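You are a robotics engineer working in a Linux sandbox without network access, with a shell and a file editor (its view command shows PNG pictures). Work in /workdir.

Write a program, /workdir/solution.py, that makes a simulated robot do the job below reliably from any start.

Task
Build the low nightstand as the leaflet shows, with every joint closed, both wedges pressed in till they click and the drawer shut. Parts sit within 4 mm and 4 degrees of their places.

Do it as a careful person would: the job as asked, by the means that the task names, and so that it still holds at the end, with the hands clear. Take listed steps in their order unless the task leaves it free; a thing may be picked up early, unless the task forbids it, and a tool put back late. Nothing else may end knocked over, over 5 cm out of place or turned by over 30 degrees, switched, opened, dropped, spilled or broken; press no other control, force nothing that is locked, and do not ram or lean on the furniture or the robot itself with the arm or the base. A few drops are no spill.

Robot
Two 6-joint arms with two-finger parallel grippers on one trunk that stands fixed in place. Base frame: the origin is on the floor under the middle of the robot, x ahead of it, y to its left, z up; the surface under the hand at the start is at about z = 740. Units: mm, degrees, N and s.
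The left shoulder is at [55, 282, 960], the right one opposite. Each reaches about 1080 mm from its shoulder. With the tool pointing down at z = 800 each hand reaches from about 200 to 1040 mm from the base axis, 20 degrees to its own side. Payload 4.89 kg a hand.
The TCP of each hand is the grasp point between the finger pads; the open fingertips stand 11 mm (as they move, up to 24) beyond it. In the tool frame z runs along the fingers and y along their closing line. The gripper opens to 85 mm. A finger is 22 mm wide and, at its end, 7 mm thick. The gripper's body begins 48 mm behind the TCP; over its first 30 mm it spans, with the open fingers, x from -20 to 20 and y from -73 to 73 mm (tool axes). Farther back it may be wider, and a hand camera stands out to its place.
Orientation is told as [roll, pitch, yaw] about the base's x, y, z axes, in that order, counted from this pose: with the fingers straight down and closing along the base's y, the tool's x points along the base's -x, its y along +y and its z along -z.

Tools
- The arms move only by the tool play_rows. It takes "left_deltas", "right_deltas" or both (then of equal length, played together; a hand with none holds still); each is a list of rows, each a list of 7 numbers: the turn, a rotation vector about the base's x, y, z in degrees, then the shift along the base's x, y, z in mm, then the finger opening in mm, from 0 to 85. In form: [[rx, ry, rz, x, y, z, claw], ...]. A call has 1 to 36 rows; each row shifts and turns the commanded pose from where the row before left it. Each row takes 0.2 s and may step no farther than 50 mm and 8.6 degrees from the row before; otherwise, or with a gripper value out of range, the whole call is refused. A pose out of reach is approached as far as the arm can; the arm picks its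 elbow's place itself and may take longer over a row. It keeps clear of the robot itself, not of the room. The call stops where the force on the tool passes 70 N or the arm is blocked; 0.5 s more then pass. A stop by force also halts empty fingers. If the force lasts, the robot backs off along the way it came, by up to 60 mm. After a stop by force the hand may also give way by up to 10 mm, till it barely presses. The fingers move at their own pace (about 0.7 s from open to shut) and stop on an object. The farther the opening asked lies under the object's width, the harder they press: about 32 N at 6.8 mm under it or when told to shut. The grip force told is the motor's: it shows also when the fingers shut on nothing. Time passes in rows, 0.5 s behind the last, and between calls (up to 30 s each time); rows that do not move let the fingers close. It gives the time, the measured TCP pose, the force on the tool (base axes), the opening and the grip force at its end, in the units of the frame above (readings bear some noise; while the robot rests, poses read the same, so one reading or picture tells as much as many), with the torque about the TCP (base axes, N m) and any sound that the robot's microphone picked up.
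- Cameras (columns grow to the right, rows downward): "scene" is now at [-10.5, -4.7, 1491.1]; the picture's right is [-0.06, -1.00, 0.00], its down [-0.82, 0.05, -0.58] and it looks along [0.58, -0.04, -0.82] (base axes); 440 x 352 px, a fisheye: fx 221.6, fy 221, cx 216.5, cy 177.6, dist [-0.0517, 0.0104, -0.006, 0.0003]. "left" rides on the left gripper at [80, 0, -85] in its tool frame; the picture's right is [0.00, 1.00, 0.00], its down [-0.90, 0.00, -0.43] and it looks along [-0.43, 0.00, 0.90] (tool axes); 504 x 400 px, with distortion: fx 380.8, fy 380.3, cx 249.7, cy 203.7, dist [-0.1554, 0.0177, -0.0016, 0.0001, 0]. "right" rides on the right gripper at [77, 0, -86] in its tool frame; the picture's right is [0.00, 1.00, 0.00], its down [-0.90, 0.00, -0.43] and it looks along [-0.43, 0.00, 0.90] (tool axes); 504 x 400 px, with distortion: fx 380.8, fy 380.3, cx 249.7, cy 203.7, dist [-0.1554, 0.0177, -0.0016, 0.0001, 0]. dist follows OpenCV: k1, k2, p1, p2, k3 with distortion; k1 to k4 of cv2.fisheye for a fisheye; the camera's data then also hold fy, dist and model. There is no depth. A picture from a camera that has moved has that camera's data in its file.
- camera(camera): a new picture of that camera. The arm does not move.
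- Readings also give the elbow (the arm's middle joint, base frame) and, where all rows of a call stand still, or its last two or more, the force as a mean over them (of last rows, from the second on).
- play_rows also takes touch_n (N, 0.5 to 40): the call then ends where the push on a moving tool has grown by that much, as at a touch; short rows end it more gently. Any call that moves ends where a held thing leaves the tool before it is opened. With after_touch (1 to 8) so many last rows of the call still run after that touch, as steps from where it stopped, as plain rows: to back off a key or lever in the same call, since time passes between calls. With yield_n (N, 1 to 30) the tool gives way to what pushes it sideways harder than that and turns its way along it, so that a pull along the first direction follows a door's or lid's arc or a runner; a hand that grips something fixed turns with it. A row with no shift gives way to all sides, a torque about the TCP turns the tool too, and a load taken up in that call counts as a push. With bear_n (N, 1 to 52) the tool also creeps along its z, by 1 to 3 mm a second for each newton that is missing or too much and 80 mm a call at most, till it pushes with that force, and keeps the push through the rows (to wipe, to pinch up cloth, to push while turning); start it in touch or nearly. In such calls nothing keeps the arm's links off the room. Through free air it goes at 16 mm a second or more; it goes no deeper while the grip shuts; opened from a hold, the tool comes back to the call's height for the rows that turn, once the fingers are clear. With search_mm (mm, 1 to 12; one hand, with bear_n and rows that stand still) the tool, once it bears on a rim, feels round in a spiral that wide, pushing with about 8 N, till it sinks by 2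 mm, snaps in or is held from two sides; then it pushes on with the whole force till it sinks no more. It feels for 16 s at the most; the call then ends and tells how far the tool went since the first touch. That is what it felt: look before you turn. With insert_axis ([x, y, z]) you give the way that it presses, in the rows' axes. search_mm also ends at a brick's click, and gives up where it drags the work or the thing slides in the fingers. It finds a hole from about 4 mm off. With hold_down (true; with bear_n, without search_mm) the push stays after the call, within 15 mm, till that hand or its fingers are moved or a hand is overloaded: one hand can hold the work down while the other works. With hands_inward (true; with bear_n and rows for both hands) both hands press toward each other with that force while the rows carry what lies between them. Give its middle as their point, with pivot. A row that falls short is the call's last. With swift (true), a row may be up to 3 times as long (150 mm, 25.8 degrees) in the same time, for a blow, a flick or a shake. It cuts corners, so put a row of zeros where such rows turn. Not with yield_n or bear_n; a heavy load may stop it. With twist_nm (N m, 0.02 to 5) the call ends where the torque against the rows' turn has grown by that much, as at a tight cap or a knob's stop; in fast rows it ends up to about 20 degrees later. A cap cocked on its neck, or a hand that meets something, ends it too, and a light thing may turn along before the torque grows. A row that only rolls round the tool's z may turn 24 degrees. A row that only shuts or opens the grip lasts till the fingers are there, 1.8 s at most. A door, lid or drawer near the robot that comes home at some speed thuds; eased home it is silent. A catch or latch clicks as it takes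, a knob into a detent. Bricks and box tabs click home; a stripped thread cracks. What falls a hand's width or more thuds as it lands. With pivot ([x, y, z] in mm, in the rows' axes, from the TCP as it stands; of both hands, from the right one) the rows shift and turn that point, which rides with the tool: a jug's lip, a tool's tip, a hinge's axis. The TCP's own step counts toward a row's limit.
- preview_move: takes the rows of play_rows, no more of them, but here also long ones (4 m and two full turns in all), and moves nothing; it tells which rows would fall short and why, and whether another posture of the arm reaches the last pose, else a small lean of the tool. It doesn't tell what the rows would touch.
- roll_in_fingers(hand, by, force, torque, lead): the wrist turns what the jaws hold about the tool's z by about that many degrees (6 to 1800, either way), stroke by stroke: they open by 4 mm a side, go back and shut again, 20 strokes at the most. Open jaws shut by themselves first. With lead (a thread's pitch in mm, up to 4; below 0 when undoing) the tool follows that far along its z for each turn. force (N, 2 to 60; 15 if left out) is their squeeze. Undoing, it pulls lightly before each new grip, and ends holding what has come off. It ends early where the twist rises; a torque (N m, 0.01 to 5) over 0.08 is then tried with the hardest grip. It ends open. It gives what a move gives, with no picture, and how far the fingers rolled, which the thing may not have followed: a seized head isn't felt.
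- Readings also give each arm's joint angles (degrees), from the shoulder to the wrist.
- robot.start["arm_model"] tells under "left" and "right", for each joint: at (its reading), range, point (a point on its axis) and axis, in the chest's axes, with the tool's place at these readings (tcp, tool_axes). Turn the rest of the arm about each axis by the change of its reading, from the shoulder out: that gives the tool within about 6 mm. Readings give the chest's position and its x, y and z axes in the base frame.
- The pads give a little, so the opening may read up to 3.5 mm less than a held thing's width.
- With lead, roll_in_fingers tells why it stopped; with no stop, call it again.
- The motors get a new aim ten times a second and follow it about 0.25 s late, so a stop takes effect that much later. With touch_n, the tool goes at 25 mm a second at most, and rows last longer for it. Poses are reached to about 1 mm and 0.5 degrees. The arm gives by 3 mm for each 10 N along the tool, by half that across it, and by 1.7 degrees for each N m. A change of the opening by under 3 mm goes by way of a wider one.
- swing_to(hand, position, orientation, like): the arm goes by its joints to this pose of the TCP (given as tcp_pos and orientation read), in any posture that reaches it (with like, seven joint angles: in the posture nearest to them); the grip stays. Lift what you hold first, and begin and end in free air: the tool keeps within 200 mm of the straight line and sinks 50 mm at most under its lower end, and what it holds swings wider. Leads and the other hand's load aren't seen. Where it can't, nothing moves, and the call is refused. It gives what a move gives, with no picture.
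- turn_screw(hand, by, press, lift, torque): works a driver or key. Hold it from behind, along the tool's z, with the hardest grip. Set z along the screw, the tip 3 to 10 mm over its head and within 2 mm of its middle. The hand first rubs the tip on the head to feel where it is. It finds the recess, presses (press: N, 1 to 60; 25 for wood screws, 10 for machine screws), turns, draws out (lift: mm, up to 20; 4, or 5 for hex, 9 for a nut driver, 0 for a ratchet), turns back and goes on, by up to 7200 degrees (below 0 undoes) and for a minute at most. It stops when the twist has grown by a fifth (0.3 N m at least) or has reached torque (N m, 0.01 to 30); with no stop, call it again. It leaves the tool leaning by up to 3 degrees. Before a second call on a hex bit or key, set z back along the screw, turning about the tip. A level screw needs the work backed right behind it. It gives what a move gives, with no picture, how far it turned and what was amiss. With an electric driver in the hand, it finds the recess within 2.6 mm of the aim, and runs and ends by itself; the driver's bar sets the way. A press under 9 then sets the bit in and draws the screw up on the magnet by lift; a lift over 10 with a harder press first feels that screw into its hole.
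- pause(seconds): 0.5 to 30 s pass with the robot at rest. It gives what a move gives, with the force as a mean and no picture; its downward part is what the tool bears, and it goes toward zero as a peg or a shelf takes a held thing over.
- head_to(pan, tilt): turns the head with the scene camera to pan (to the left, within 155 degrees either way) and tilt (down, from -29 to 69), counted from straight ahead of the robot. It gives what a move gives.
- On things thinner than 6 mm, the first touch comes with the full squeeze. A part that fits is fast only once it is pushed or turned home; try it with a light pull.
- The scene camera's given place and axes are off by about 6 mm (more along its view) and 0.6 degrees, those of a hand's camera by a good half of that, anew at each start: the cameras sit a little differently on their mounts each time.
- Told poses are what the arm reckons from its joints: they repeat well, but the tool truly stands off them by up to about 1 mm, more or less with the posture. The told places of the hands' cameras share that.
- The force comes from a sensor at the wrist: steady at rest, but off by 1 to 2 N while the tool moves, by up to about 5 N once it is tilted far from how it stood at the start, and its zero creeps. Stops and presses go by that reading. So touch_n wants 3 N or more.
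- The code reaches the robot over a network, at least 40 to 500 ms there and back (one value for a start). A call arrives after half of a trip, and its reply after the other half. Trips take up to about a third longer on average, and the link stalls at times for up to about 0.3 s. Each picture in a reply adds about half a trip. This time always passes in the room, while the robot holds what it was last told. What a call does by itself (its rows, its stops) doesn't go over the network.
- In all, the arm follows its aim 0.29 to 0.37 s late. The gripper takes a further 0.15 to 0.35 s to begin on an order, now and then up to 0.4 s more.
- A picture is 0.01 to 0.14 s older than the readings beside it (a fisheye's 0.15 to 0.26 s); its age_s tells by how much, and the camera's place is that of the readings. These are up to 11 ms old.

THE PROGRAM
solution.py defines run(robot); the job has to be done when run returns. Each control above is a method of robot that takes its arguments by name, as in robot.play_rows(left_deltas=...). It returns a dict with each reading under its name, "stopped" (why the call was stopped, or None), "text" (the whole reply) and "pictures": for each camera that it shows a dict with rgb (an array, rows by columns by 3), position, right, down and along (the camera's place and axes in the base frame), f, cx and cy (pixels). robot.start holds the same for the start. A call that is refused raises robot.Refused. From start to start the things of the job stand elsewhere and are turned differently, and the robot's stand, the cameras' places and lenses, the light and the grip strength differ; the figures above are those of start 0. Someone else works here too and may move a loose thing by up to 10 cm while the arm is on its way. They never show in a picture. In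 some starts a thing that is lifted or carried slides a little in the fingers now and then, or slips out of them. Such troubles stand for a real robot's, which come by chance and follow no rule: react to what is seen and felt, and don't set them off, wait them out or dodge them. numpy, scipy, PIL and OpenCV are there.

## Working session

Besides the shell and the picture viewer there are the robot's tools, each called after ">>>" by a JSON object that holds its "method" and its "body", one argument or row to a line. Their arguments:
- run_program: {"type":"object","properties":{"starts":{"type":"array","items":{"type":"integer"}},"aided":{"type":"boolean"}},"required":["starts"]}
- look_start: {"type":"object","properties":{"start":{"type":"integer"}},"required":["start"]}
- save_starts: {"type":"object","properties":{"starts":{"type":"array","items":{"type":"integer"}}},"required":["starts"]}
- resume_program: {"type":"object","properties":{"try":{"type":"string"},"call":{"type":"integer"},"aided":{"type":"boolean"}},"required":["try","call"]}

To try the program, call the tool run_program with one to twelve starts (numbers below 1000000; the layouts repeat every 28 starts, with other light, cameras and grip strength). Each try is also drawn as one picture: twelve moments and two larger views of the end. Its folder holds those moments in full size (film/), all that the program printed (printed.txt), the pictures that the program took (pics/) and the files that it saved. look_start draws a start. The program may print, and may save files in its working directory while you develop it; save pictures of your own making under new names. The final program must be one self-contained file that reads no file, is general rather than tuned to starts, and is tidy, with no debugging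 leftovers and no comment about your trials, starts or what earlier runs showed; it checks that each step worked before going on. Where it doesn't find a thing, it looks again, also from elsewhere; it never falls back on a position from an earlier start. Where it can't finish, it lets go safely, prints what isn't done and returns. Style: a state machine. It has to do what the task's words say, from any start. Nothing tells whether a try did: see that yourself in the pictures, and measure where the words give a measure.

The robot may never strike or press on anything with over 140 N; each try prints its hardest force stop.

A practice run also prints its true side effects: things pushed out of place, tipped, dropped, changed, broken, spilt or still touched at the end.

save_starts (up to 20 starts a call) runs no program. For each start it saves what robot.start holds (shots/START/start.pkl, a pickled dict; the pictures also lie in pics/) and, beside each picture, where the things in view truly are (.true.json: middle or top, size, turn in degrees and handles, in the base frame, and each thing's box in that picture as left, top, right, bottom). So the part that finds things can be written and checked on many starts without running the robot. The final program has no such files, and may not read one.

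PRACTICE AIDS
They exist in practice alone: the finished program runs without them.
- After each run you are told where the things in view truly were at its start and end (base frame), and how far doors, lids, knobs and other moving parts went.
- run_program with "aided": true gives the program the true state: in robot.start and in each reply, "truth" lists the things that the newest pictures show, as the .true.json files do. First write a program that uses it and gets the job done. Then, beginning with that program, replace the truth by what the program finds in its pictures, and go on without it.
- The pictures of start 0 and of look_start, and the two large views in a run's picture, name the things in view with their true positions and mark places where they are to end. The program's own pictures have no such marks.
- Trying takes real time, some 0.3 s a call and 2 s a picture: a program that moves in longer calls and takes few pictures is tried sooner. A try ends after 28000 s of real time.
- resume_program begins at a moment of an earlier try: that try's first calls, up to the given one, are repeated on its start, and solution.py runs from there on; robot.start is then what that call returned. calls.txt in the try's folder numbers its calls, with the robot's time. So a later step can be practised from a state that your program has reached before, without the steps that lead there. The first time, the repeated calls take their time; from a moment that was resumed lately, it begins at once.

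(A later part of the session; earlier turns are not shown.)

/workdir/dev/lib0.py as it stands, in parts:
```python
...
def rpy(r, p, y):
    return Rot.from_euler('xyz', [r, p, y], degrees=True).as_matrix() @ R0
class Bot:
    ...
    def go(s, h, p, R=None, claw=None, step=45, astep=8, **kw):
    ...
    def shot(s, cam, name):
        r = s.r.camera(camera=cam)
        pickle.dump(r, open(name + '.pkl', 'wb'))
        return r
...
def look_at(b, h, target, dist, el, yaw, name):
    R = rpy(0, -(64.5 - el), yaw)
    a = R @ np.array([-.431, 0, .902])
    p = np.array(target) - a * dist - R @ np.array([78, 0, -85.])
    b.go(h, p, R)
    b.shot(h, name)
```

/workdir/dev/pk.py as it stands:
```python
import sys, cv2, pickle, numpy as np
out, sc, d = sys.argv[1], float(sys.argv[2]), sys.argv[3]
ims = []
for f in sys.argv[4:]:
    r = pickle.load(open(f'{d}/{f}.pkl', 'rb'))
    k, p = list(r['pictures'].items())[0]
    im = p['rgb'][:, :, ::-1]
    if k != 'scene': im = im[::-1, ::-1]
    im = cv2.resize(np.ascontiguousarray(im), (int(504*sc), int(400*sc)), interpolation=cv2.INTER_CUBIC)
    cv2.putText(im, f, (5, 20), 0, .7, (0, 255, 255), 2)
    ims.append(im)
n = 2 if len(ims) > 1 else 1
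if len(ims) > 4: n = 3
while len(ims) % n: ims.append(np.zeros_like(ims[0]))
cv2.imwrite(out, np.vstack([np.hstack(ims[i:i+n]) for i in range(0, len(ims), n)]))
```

View /tmp/a.png

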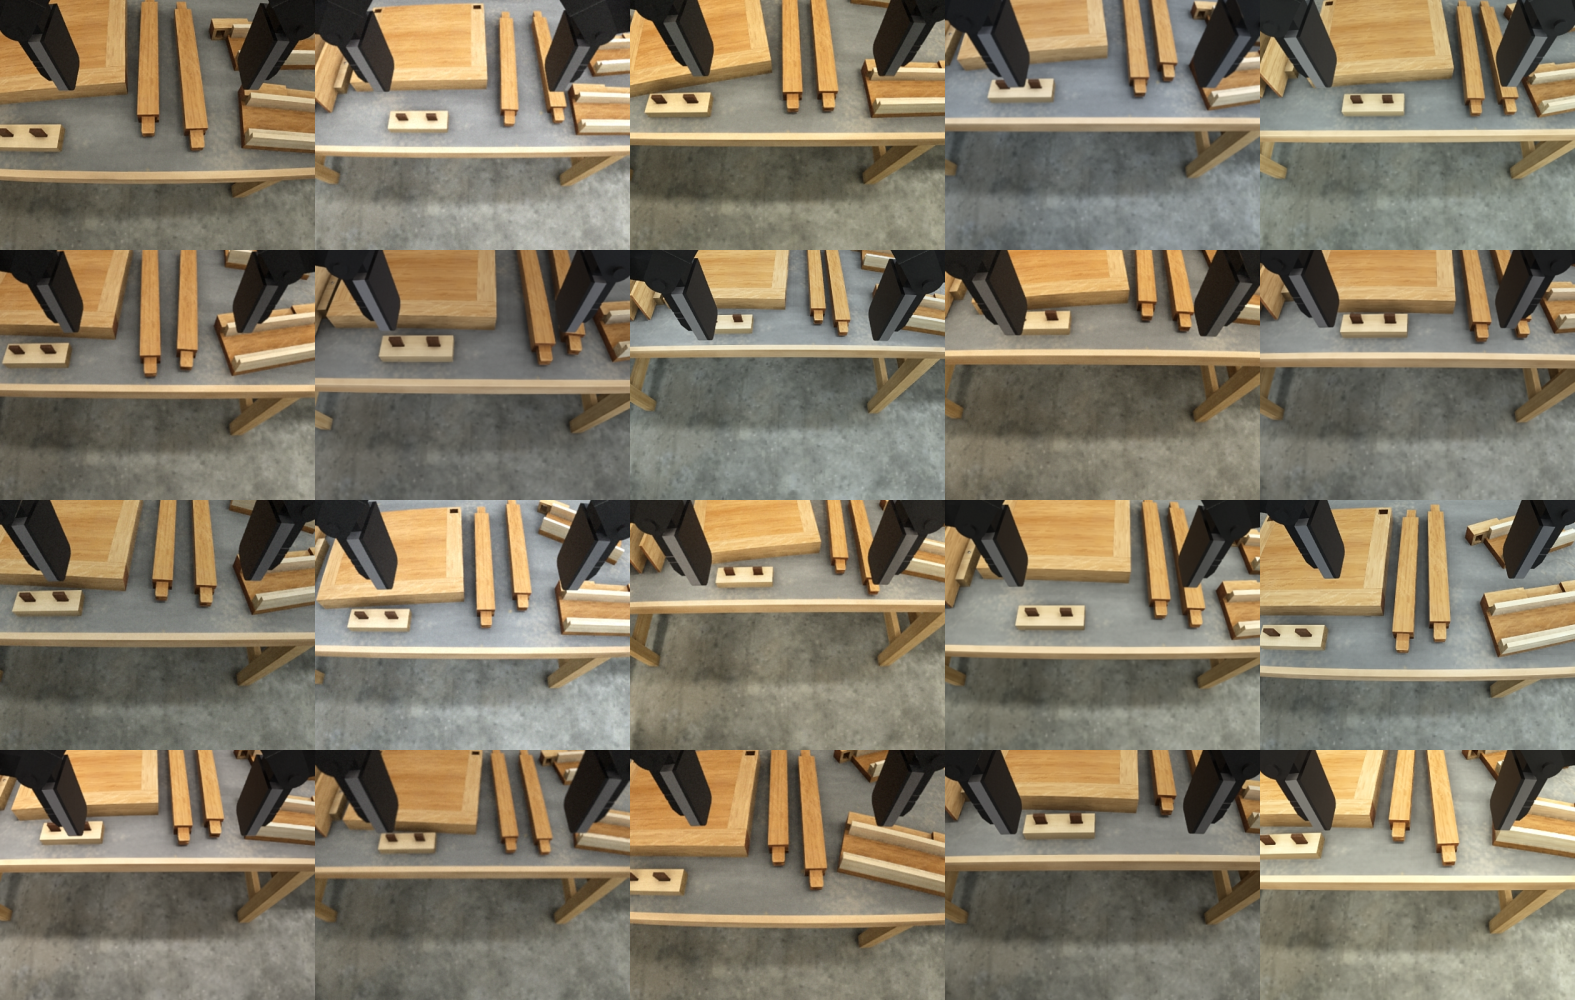

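View /tmp/b.png

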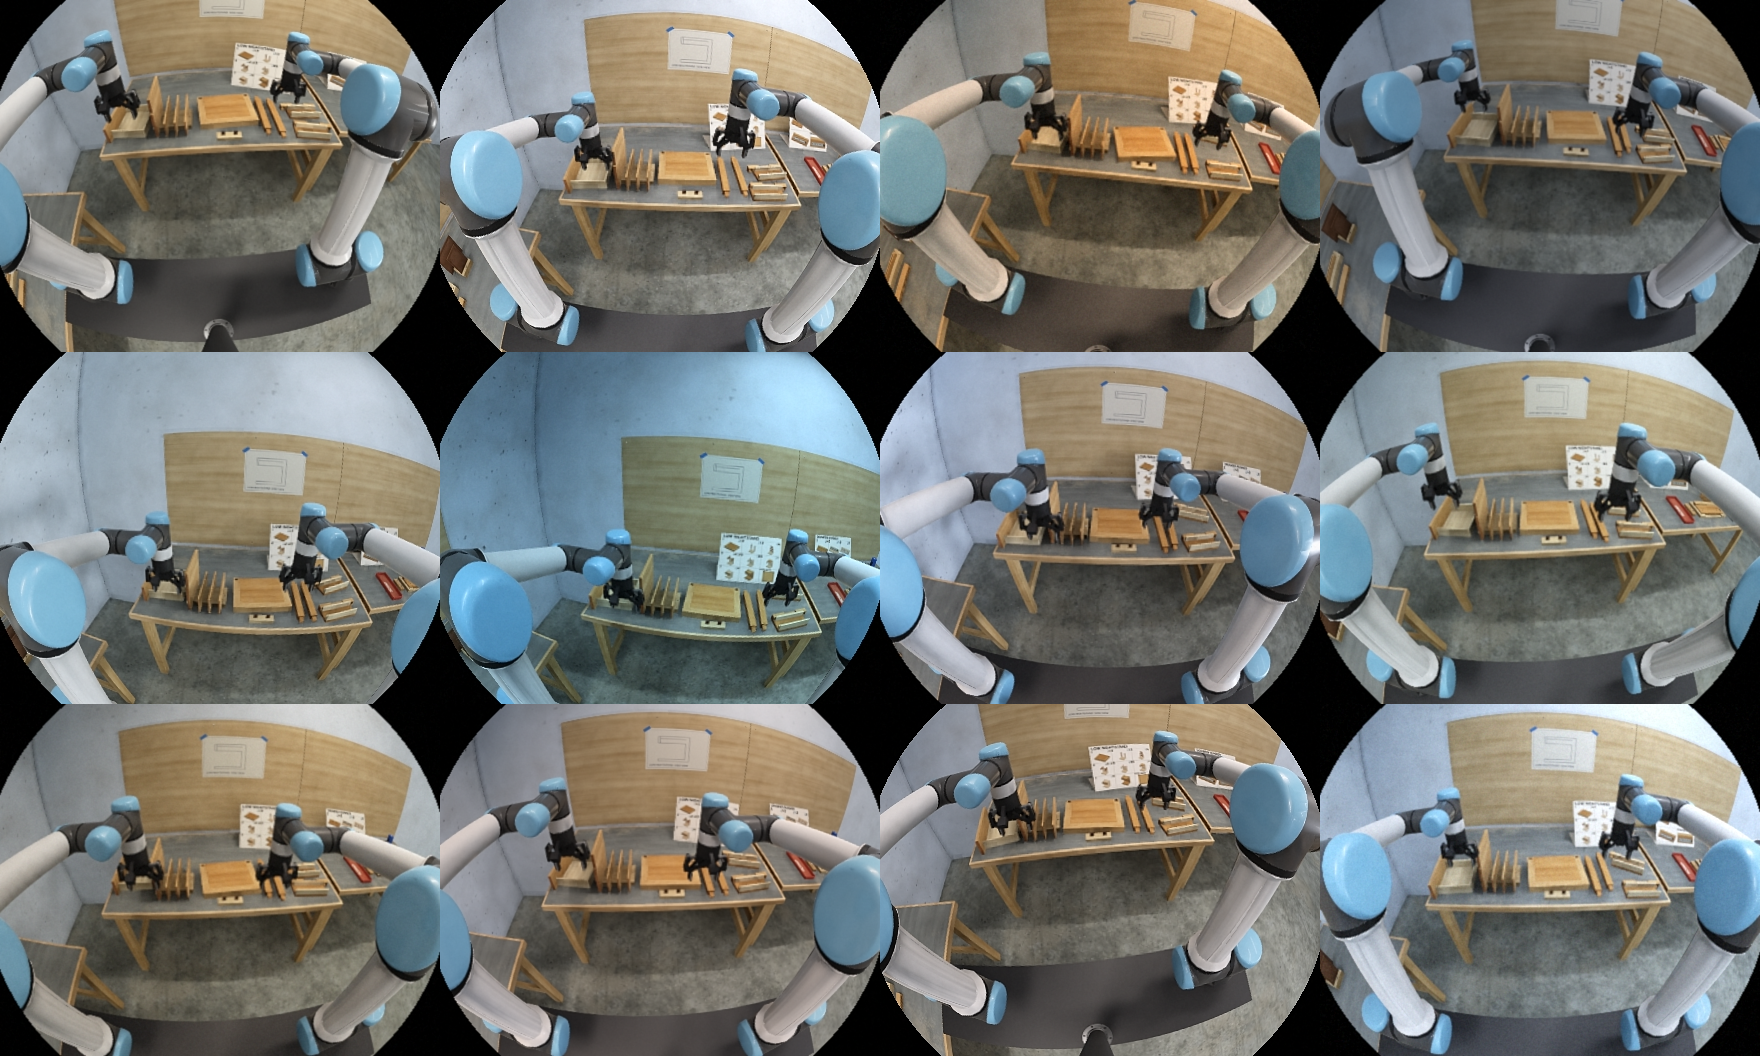

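```bash
cd /workdir; cat > dev/meas.py <<'EOF'
import numpy as np, cv2, pickle, json
def load(d, n):
    r = pickle.load(open(f'{d}/{n}.pkl', 'rb'))
    return list(r['pictures'].values())[0]
def loadpng(f):
    p = json.load(open(f.replace('.png', '.json'))); p['rgb'] = cv2.imread(f)[:, :, ::-1]
    for k in ('position', 'right', 'down', 'along', 'dist'): p[k] = np.array(p[k], float)
    return p
def proj(p, P):
    q = (P - p['position']) @ np.array([p['right'], p['down'], p['along']]).T
    x, y = q[..., 0] / q[..., 2], q[..., 1] / q[..., 2]
    k1, k2, p1, p2, k3 = p['dist']; r2 = x * x + y * y
    s = 1 + k1 * r2 + k2 * r2 * r2
    return np.stack([p['f'] * (x * s + 2 * p1 * x * y + p2 * (r2 + 2 * x * x)) + p['cx'], p['fy'] * (y * s + p1 * (r2 + 2 * y * y) + 2 * p2 * x * y) + p['cy']], -1)
def ortho(p, o, ax, ay, xr, yr, sc=4, grid=10):
    xs = np.arange(xr[0], xr[1], 1 / sc); ys = np.arange(yr[1], yr[0], -1 / sc)
    P = np.array(o) + xs[None, :, None] * np.array(ax) + ys[:, None, None] * np.array(ay)
    uv = proj(p, P).astype(np.float32)
    im = cv2.remap(np.ascontiguousarray(p['rgb'][:, :, ::-1]), uv[..., 0], uv[..., 1], cv2.INTER_CUBIC)
    for x in range(int(np.ceil(xr[0] / grid)) * grid, xr[1], grid):
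        for y in range(int(np.ceil(yr[0] / grid)) * grid, yr[1], grid):
            cv2.circle(im, (int((x - xr[0]) * sc), int((yr[1] - y) * sc)), 1, (255, 0, 0), -1)
        if x % (2*grid) == 0: cv2.putText(im, str(x), (int((x - xr[0]) * sc) - 10, 12), 0, .4, (0, 255, 255), 1)
    for y in range(int(np.ceil(yr[0] / grid)) * grid, yr[1], grid):
        cv2.putText(im, str(y), (0, int((yr[1] - y) * sc) + 4), 0, .4, (0, 255, 255), 1)
    return im
def stack(ims):
    w = max(i.shape[1] for i in ims)
    return np.vstack([np.pad(i, ((0, 4), (0, w - i.shape[1]), (0, 0))) for i in ims])
EOF
cat > /tmp/m.py <<'EOF'
import sys; sys.path.insert(0,'/workdir/dev')
from meas import *
d='/workdir/runs/004_start0'
# left arm
a=np.radians(-4.5); ax=np.array([np.sin(a),-np.cos(a),0]); ay=np.array([np.cos(a),np.sin(a),0])
ims=[ortho(load(d,'a2'),[781,-579,z],ax,ay,(-130,130),(-65,65),sc=3) for z in (755,774,790)]
ims2=[ortho(load(d,'a5'),[781,-579,740]+ax*x,ay,[0,0,1],(-70,70),(-10,60),sc=5) for x in (85,116)]+[ortho(load(d,'a4'),[781,-579,740]+ay*x,ax,[0,0,1],(10,150),(-10,60),sc=5) for x in (22,)]
A=stack(ims);B=stack(ims2);h=max(len(A),len(B))
cv2.imwrite('/tmp/a.png',np.hstack([np.pad(A,((0,h-len(A)),(0,0),(0,0))),np.pad(B,((0,h-len(B)),(0,0),(0,0)))]))
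EOF
python3 /tmp/m.py
```

```text
(no output)
```

View /tmp/a.png

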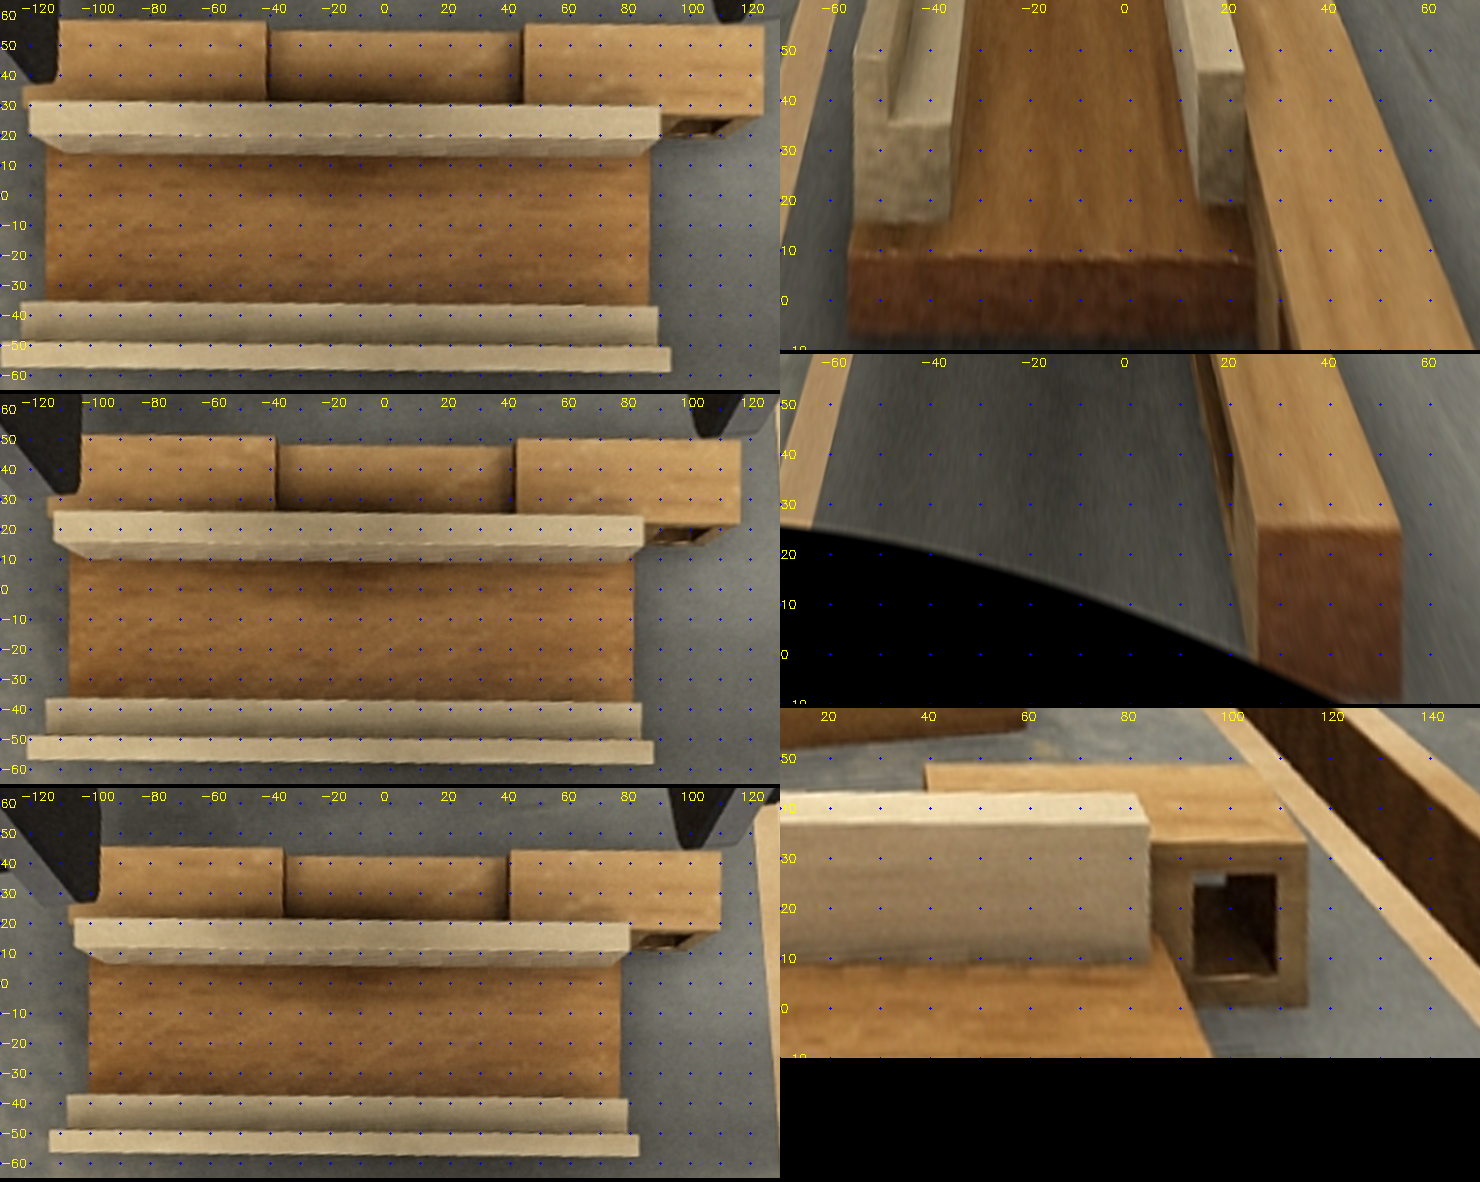

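```bash
cd /workdir; cat > /tmp/m.py <<'EOF'
import sys; sys.path.insert(0,'/workdir/dev')
from meas import *
d='/workdir/runs/004_start0'; d3='/workdir/runs/003_start0'
X,Y,Z=np.eye(3)
c=np.array([899,-381,740.])
ims=[ortho(load(d,'p3'),c-Y*17,X,Z,(-180,-90),(-10,45),sc=7),ortho(load(d,'p3'),c-Y*10,X,Z,(-180,-90),(-10,45),sc=7),
 ortho(load(d,'p4'),c-Y*17,X,Z,(90,180),(-10,45),sc=7)]
ims2=[ortho(load(d,'p2'),c-X*166,-Y,Z,(-30,30),(-10,45),sc=7),ortho(load(d,'p1'),c+Z*24,-Y,X,(-30,30),(-175,-120),sc=7),ortho(load(d,'p0'),[923,-309,764],-Y,X,(-30,30),(120,175),sc=7)]
a=np.radians(4); u=np.array([np.cos(a),np.sin(a),0]); v=np.cross(Z,u)
ims3=[ortho(load(d,'p0'),[954,-114,778],-v,u,(105,165),(85,140),sc=7),ortho(load(d3,'base'),[954,-114,778],-v,u,(-165,-105),(85,140),sc=7),ortho(load(d3,'base'),[954,-114,778],-v,u,(105,165),(85,140),sc=7)]
cv2.imwrite('/tmp/a.png',np.hstack([stack(ims),stack(ims2),stack(ims3)]))
EOF
python3 /tmp/m.py
cat > dev/x1.py <<'EOF'
def run(robot):
    b = Bot(robot)
    b.go('right', [600, -400, 1050], rpy(0, 0, 0))
    b.go('left', [650, 300, 1100], rpy(0, 0, 0))
    look_at(b, 'left', [900, 247, 860], 380, 35, -40, 't0')
    look_at(b, 'left', [850, 200, 850], 330, 25, 0, 't1')
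    look_at(b, 'left', [900, 200, 870], 380, 45, 40, 't2')
    look_at(b, 'left', [900, 247, 870], 380, 50, -80, 't3')
    look_at(b, 'left', [900, 404, 790], 380, 45, -70, 'd0')
    look_at(b, 'left', [900, 404, 790], 350, 30, -10, 'd1')
    look_at(b, 'left', [900, 404, 790], 380, 70, 0, 'd2')
    look_at(b, 'left', [900, 440, 790], 400, 50, 45, 'd3')
    look_at(b, 'left', [880, 140, 790], 330, 60, 0, 'r0')
    look_at(b, 'left', [900, -50, 780], 350, 50, -40, 'b0')
    look_at(b, 'left', [780, -100, 780], 250, 45, -60, 'b1')
    b.go('left', [650, 300, 1100], rpy(0, 0, 0))
    look_at(b, 'right', [900, 200, 850], 420, 30, 55, 't4')
    look_at(b, 'right', [954, -114, 778], 400, 60, 25, 'b2')
    look_at(b, 'right', [1060, -240, 778], 200, 55, 0, 'b3')
    look_at(b, 'right', [753, -110, 770], 200, 75, 0, 'w2')
    b.go('right', [600, -300, 1000], rpy(0, 0, 0))
    for w in (85, 60, 34, 8, 0):
        b.go('right', [600, -300, 1000], rpy(0, 0, 0), claw=w)
        b.go('right', [600, -300, 1000], rpy(0, 0, 0), claw=w)
        b.shot('right', 'g%d' % w)
    b.go('right', [600, -150, 1000], rpy(0, 0, 0), claw=85)
    look_at(b, 'left', [600, -150, 1100], 400, 10, -90, 'h0')
    b.go('right', [600, -150, 1000], rpy(0, 0, 90), claw=85)
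    b.shot('left', 'h1')
    b.go('right', [600, -150, 1000], rpy(0, 0, 90), claw=8)
    b.go('right', [600, -150, 1000], rpy(0, 0, 90), claw=8)
    b.shot('left', 'h2')
EOF
cat dev/lib0.py dev/x1.py > solution.py
```

```text
(no output)
```

View /tmp/a.png

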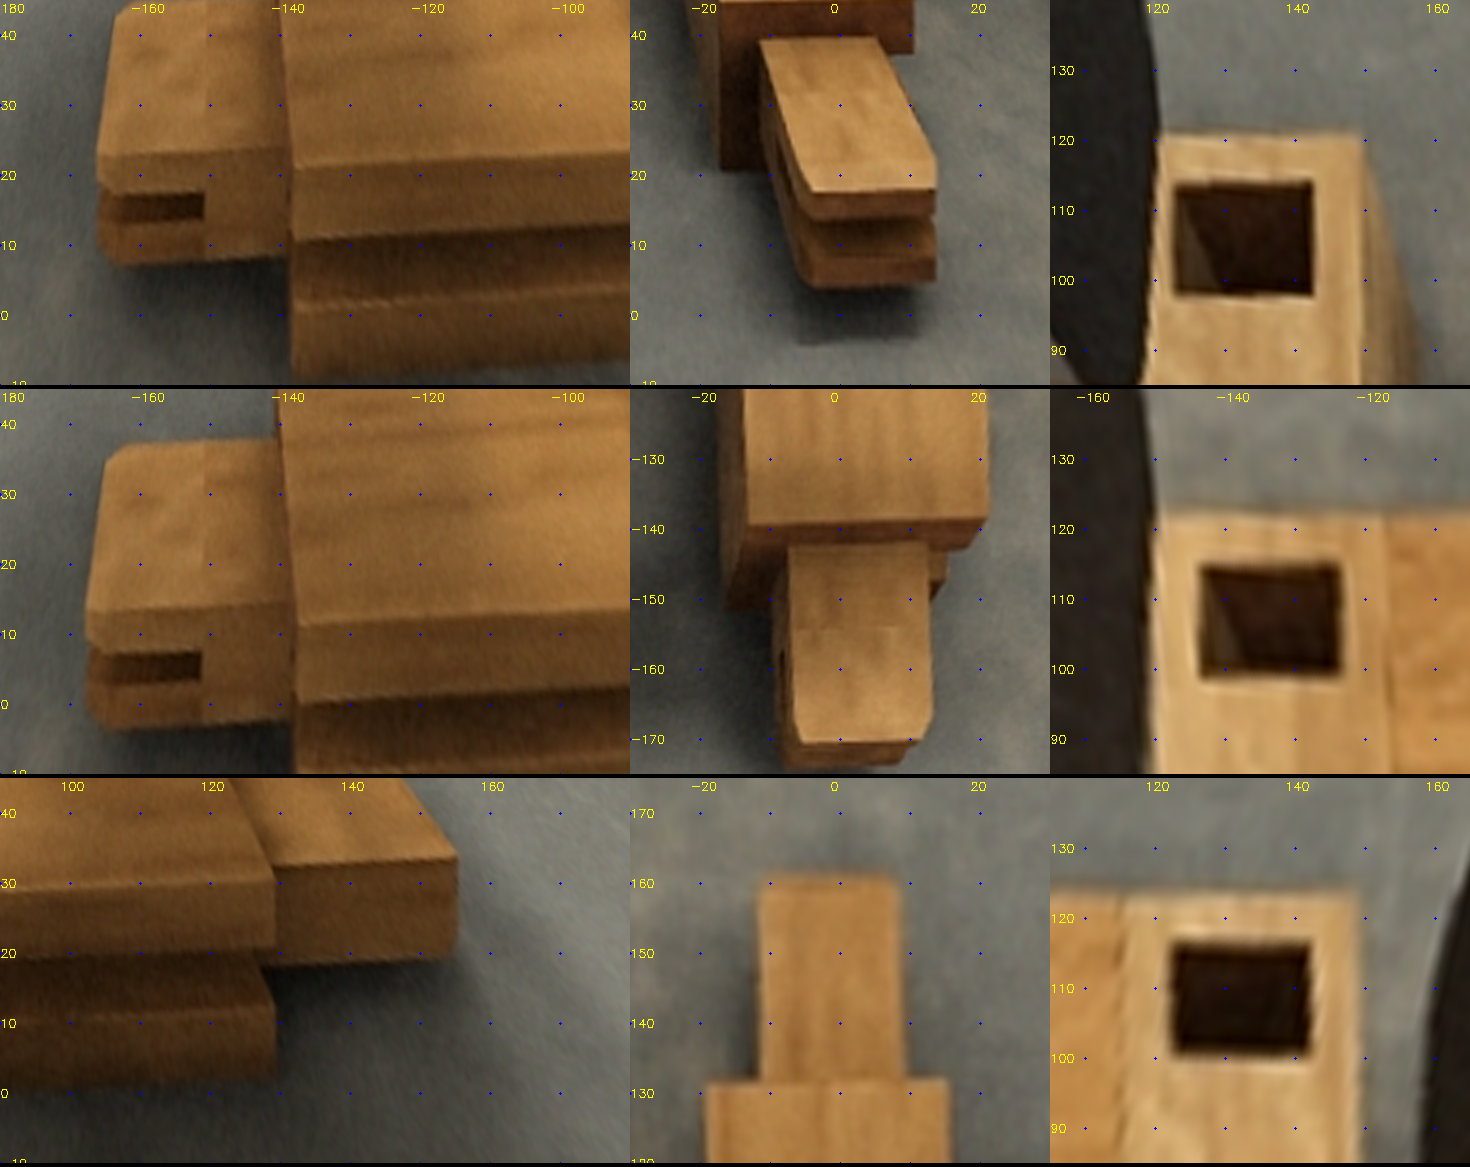

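>>> {"method": "run_program", "body": {
  "starts": [0],
  "aided": true
}}

```text
start 0: the program ran to its end; ended at 69 s after 57 calls; force stops 0; side effects: none; picture: runs/005_start0/film.png
truly, at the start (base frame, mm): nightstand base middle [954.0, -114.0, 759.0], turned -86.0 degrees; grooved post middle [923.0, -309.0, 755.0], turned -90.0 degrees; left side arm middle [781.0, -579.0, 765.0], turned 148.0 degrees; grooved post middle [899.0, -381.0, 755.0], turned -89.0 degrees; right side arm middle [951.0, -552.0, 765.0], turned 29.0 degrees; back board middle [900.0, 97.0, 791.0], turned 0.0 degrees; back board middle [900.0, 147.0, 791.0], turned 0.0 degrees; back board middle [900.0, 197.0, 791.0], turned 0.0 degrees; lugged top panel middle [900.0, 247.0, 861.0], turned 0.0 degrees; oak-fronted drawer box middle [919.0, 404.0, 790.0], turned 173.0 degrees; walnut wedge middle [753.0, -80.0, 765.0], turned -90.0 degrees; walnut wedge middle [753.0, -140.0, 765.0], turned -90.0 degrees
truly, at the end (base frame, mm): nightstand base middle [954.0, -114.0, 759.0], turned -86.0 degrees; grooved post middle [923.0, -309.0, 755.0], turned -90.0 degrees; left side arm middle [781.0, -579.0, 765.0], turned 148.0 degrees; grooved post middle [899.0, -381.0, 755.0], turned -89.0 degrees; right side arm middle [951.0, -552.0, 765.0], turned 29.0 degrees; back board middle [900.0, 97.0, 791.0], turned 0.0 degrees; back board middle [900.0, 147.0, 791.0], turned 0.0 degrees; back board middle [900.0, 197.0, 791.0], turned 0.0 degrees; lugged top panel middle [900.0, 247.0, 861.0], turned 0.0 degrees; oak-fronted drawer box middle [919.0, 404.0, 790.0], turned 173.0 degrees; walnut wedge middle [753.0, -80.0, 765.0], turned -90.0 degrees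; walnut wedge middle [753.0, -140.0, 765.0], turned -90.0 degrees
12.8, 0.0, 82.2, 95.4, 89.8, -1.3] t 31.4
right goal [ 755.8   -5.9 1033.8] at [ 755.8   -5.6 1034.1] [0.1, -34.1, 54.9] [14.9, 31.0, 0.0, 79.3, 137.6, 68.8, -34.8] t 34.3
right goal [ 849.1 -162.9 1045.5] at [ 848.6 -163.5 1045.1] [0.0, -5.1, 25.2] [8.3, 46.0, 0.0, 40.7, 91.5, 88.5, -16.9] t 36.5
right goal [1036.2 -240.   870.7] at [ 972.7 -215.   928.3] [-0.2, -8.0, 8.3] [4.3, 74.2, 0.0, 4.3, 86.5, 89.6, -4.0] t 38.4
right goal [ 762.3 -110.   865.3] at [ 762.2 -109.5  865.7] [-0.2, 10.2, 0.0] [13.1, 49.5, 0.0, 57.6, 97.0, 87.9, 12.9] t 40.7
right goal [ 600 -300 1000] at [ 599.7 -300.1  999.8] [0.3, 0.2, -0.1] [-1.6, 9.5, 0.0, 101.0, 110.2, 89.7, -1.6] t 43.1
right goal [ 600 -300 1000] at [ 600.4 -300.2 1000. ] [0.0, 0.3, 0.0] [-1.5, 9.6, 0.0, 100.8, 110.1, 90.0, -1.5] t 44.1
right goal [ 600 -300 1000] at [ 600.3 -300.1 1000.2] [0.0, -0.2, 0.0] [-1.5, 9.3, 0.0, 101.2, 110.8, 90.0, -1.5] t 45.1
right goal [ 600 -300 1000] at [ 599.2 -300.  1000.3] [0.0, -0.3, 0.0] [-1.5, 9.2, 0.0, 101.4, 110.8, 90.0, -1.5] t 47.0
right goal [ 600 -300 1000] at [ 600.2 -300.1 1000.1] [-0.5, 0.3, 0.0] [-1.3, 9.6, 0.0, 100.7, 110.1, 90.5, -1.3] t 48.0
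right goal [ 600 -300 1000] at [ 600.2 -300.1 1000.2] [0.0, 0.2, 0.0] [-1.5, 9.6, 0.0, 100.8, 110.1, 90.0, -1.5] t 49.9
right goal [ 600 -300 1000] at [ 600.3 -300.2  999.2] [0.5, -0.3, 0.0] [-1.7, 9.3, 0.0, 101.4, 111.0, 89.5, -1.7] t 51.0
right goal [ 600 -300 1000] at [ 600.  -299.2 1000.5] [-0.3, 0.3, 0.0] [-1.3, 9.5, 0.0, 100.8, 110.1, 90.3, -1.3] t 52.9
right goal [ 600 -300 1000] at [ 599.6 -300.3  999.2] [0.2, -0.3, 0.0] [-1.6, 9.2, 0.0, 101.5, 111.0, 89.8, -1.6] t 53.9
right goal [ 600 -300 1000] at [ 599.7 -300.1 1000.4] [-0.3, 0.2, 0.0] [-1.4, 9.5, 0.0, 100.8, 110.1, 90.3, -1.4] t 55.8
right goal [ 600 -300 1000] at [ 600.7 -299.4 1000.3] [0.2, -0.3, 0.0] [-1.5, 9.3, 0.0, 101.2, 110.8, 89.8, -1.5] t 56.8
right goal [ 600 -150 1000] at [ 599.3 -150.3  999.7] [-0.1, 0.2, 0.0] [13.7, 16.1, 0.0, 92.7, 108.6, 90.0, 13.8] t 58.6
left goal [ 600.   129.4 1183.3] at [ 600.7  129.2 1183.9] [-0.3, -54.2, -89.7] [-4.2, 5.9, 0.0, 90.9, 90.9, 36.0, -97.1] t 62.0
right goal [ 600 -150 1000] at [ 600.4 -150.6  999.7] [-0.1, 0.2, 90.3] [13.7, 16.1, 0.0, 92.7, 108.9, 90.2, -76.5] t 65.4
right goal [ 600 -150 1000] at [ 600.5 -149.7  999.7] [-0.1, -0.3, 89.9] [13.6, 16.0, 0.0, 92.9, 109.1, 89.7, -76.2] t 67.3
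right goal [ 600 -150 1000] at [ 599.7 -150.4 1000.5] [-0.1, 0.2, 89.9] [13.8, 16.0, 0.0, 92.8, 108.8, 90.2, -76.1] t 68.3
```

```bash
cd /workdir; python3 dev/pk.py /tmp/a.png 1.05 runs/005_start0 t0 t1 t2 t3 t4 d0 d1 d2 d3;  python3 dev/pk.py /tmp/b.png 0.9 runs/005_start0 g85 g34 g0 h0 h1 h2
```

```text
(no output)
```

View /tmp/a.png

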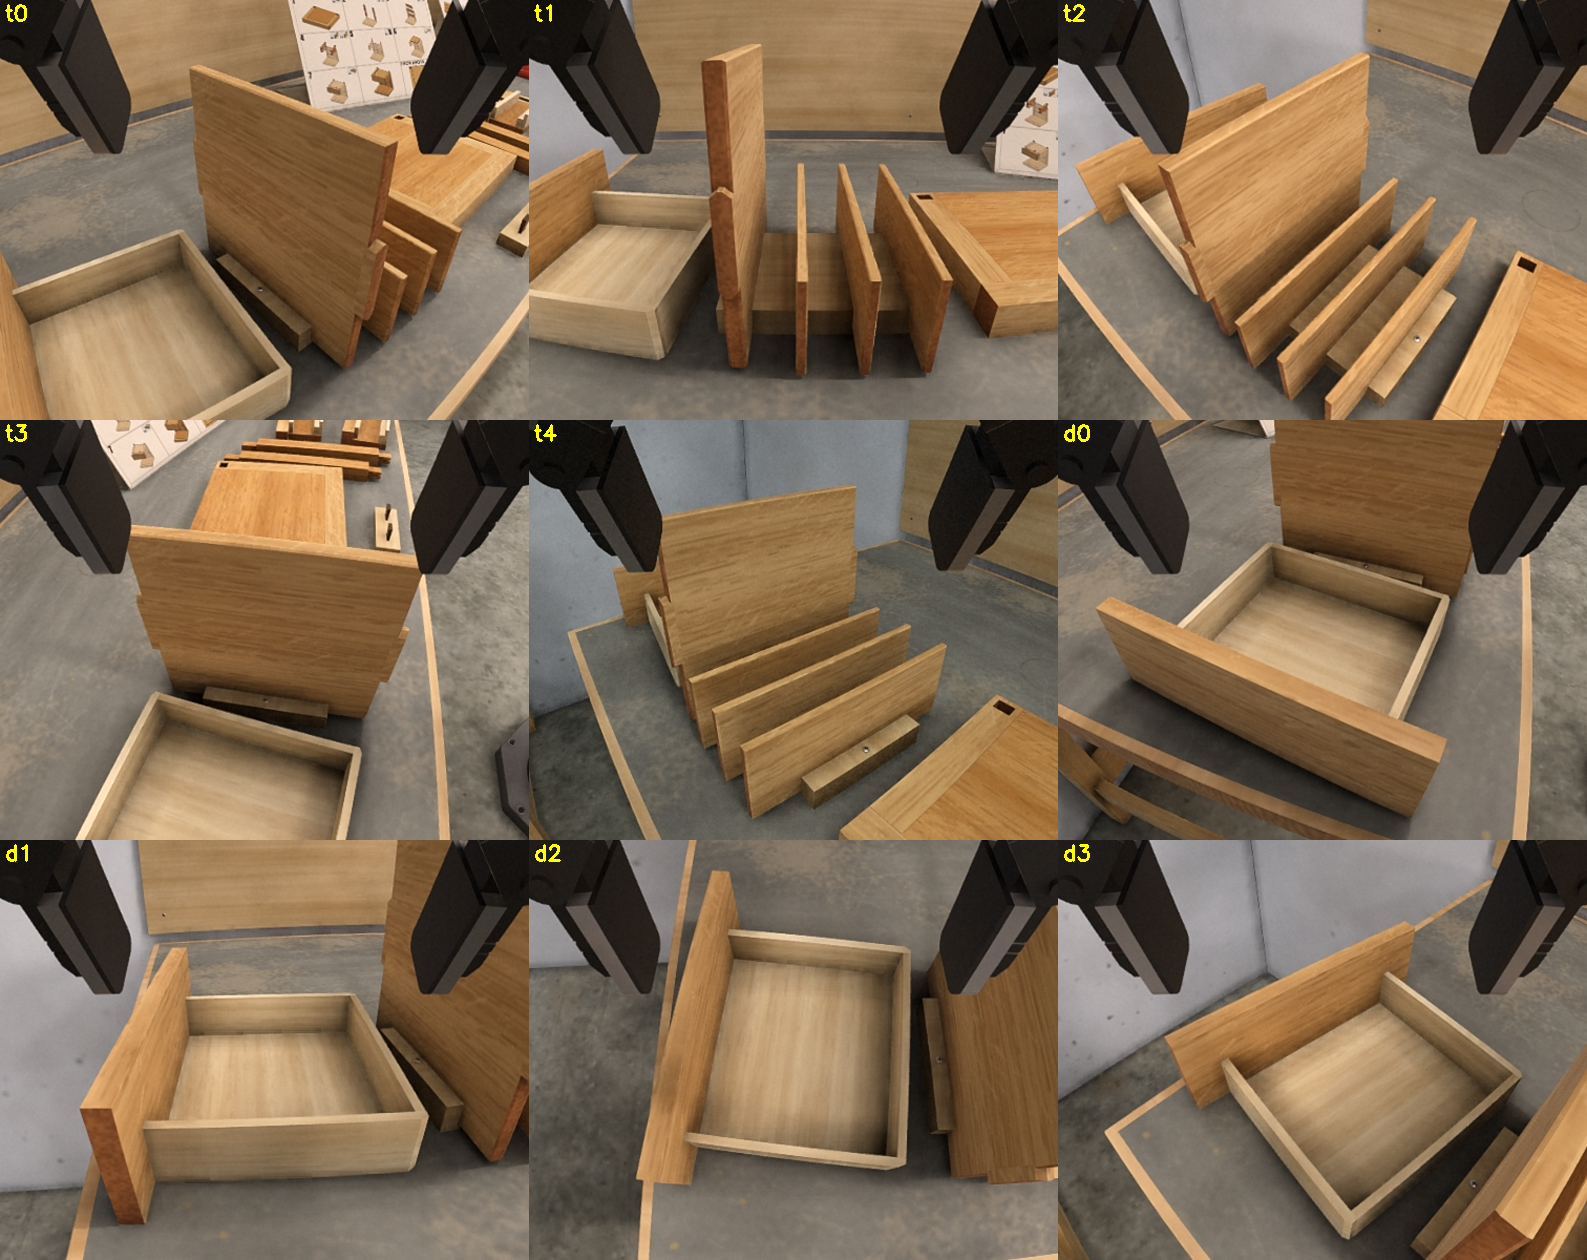

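View /tmp/b.png

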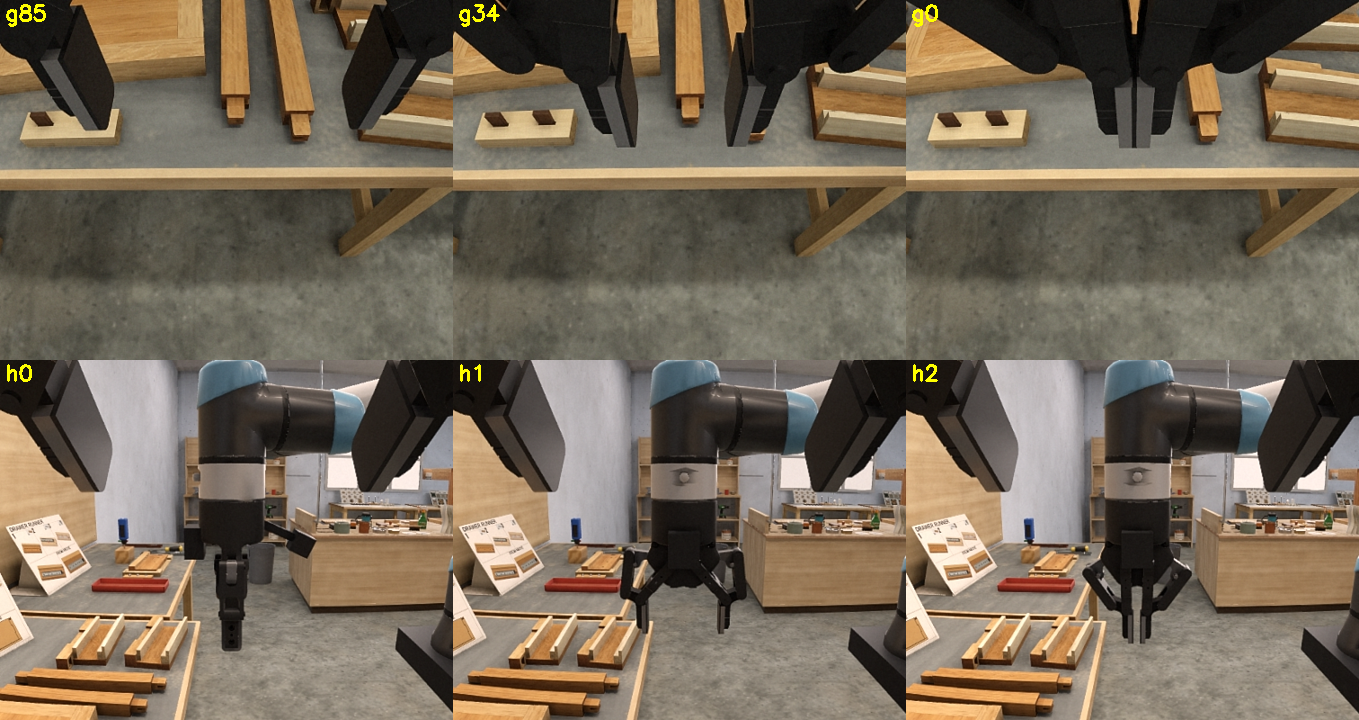

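```bash
cd /workdir; cat > /tmp/m.py <<'EOF'
import sys; sys.path.insert(0,'/workdir/dev')
from meas import *
d='/workdir/runs/005_start0'
X,Y,Z=np.eye(3)
c=np.array([599.3,-150.3,999.7])
ims=[ortho(load(d,n),c,-X,Z,(-90,170 if n=='h0' else 90),(-40,320),sc=2.2) for n in ('h0','h1','h2')]
cv2.imwrite('/tmp/a.png',np.hstack(ims))
a=np.radians(173-180); ax=np.array([np.cos(a),np.sin(a),0]); ay=np.cross(Z,ax)
ims=[ortho(load(d,'t4'),[900,240,861],X,Z,(-135,135),(-125,125),sc=2.2,grid=10),ortho(load(d,'d2'),[919,404,792],-ay,ax,(-120,120),(-160,160),sc=2.2),ortho(load(d,'d1'),np.array([919,404,740])-ax*107,-ay,Z,(-120,120),(-10,110),sc=2.2)]
h=max(len(i) for i in ims)
cv2.imwrite('/tmp/b.png',np.hstack([np.pad(i,((0,h-len(i)),(0,0),(0,0))) for i in ims]))
EOF
python3 /tmp/m.py
```

```text
(no output)
```

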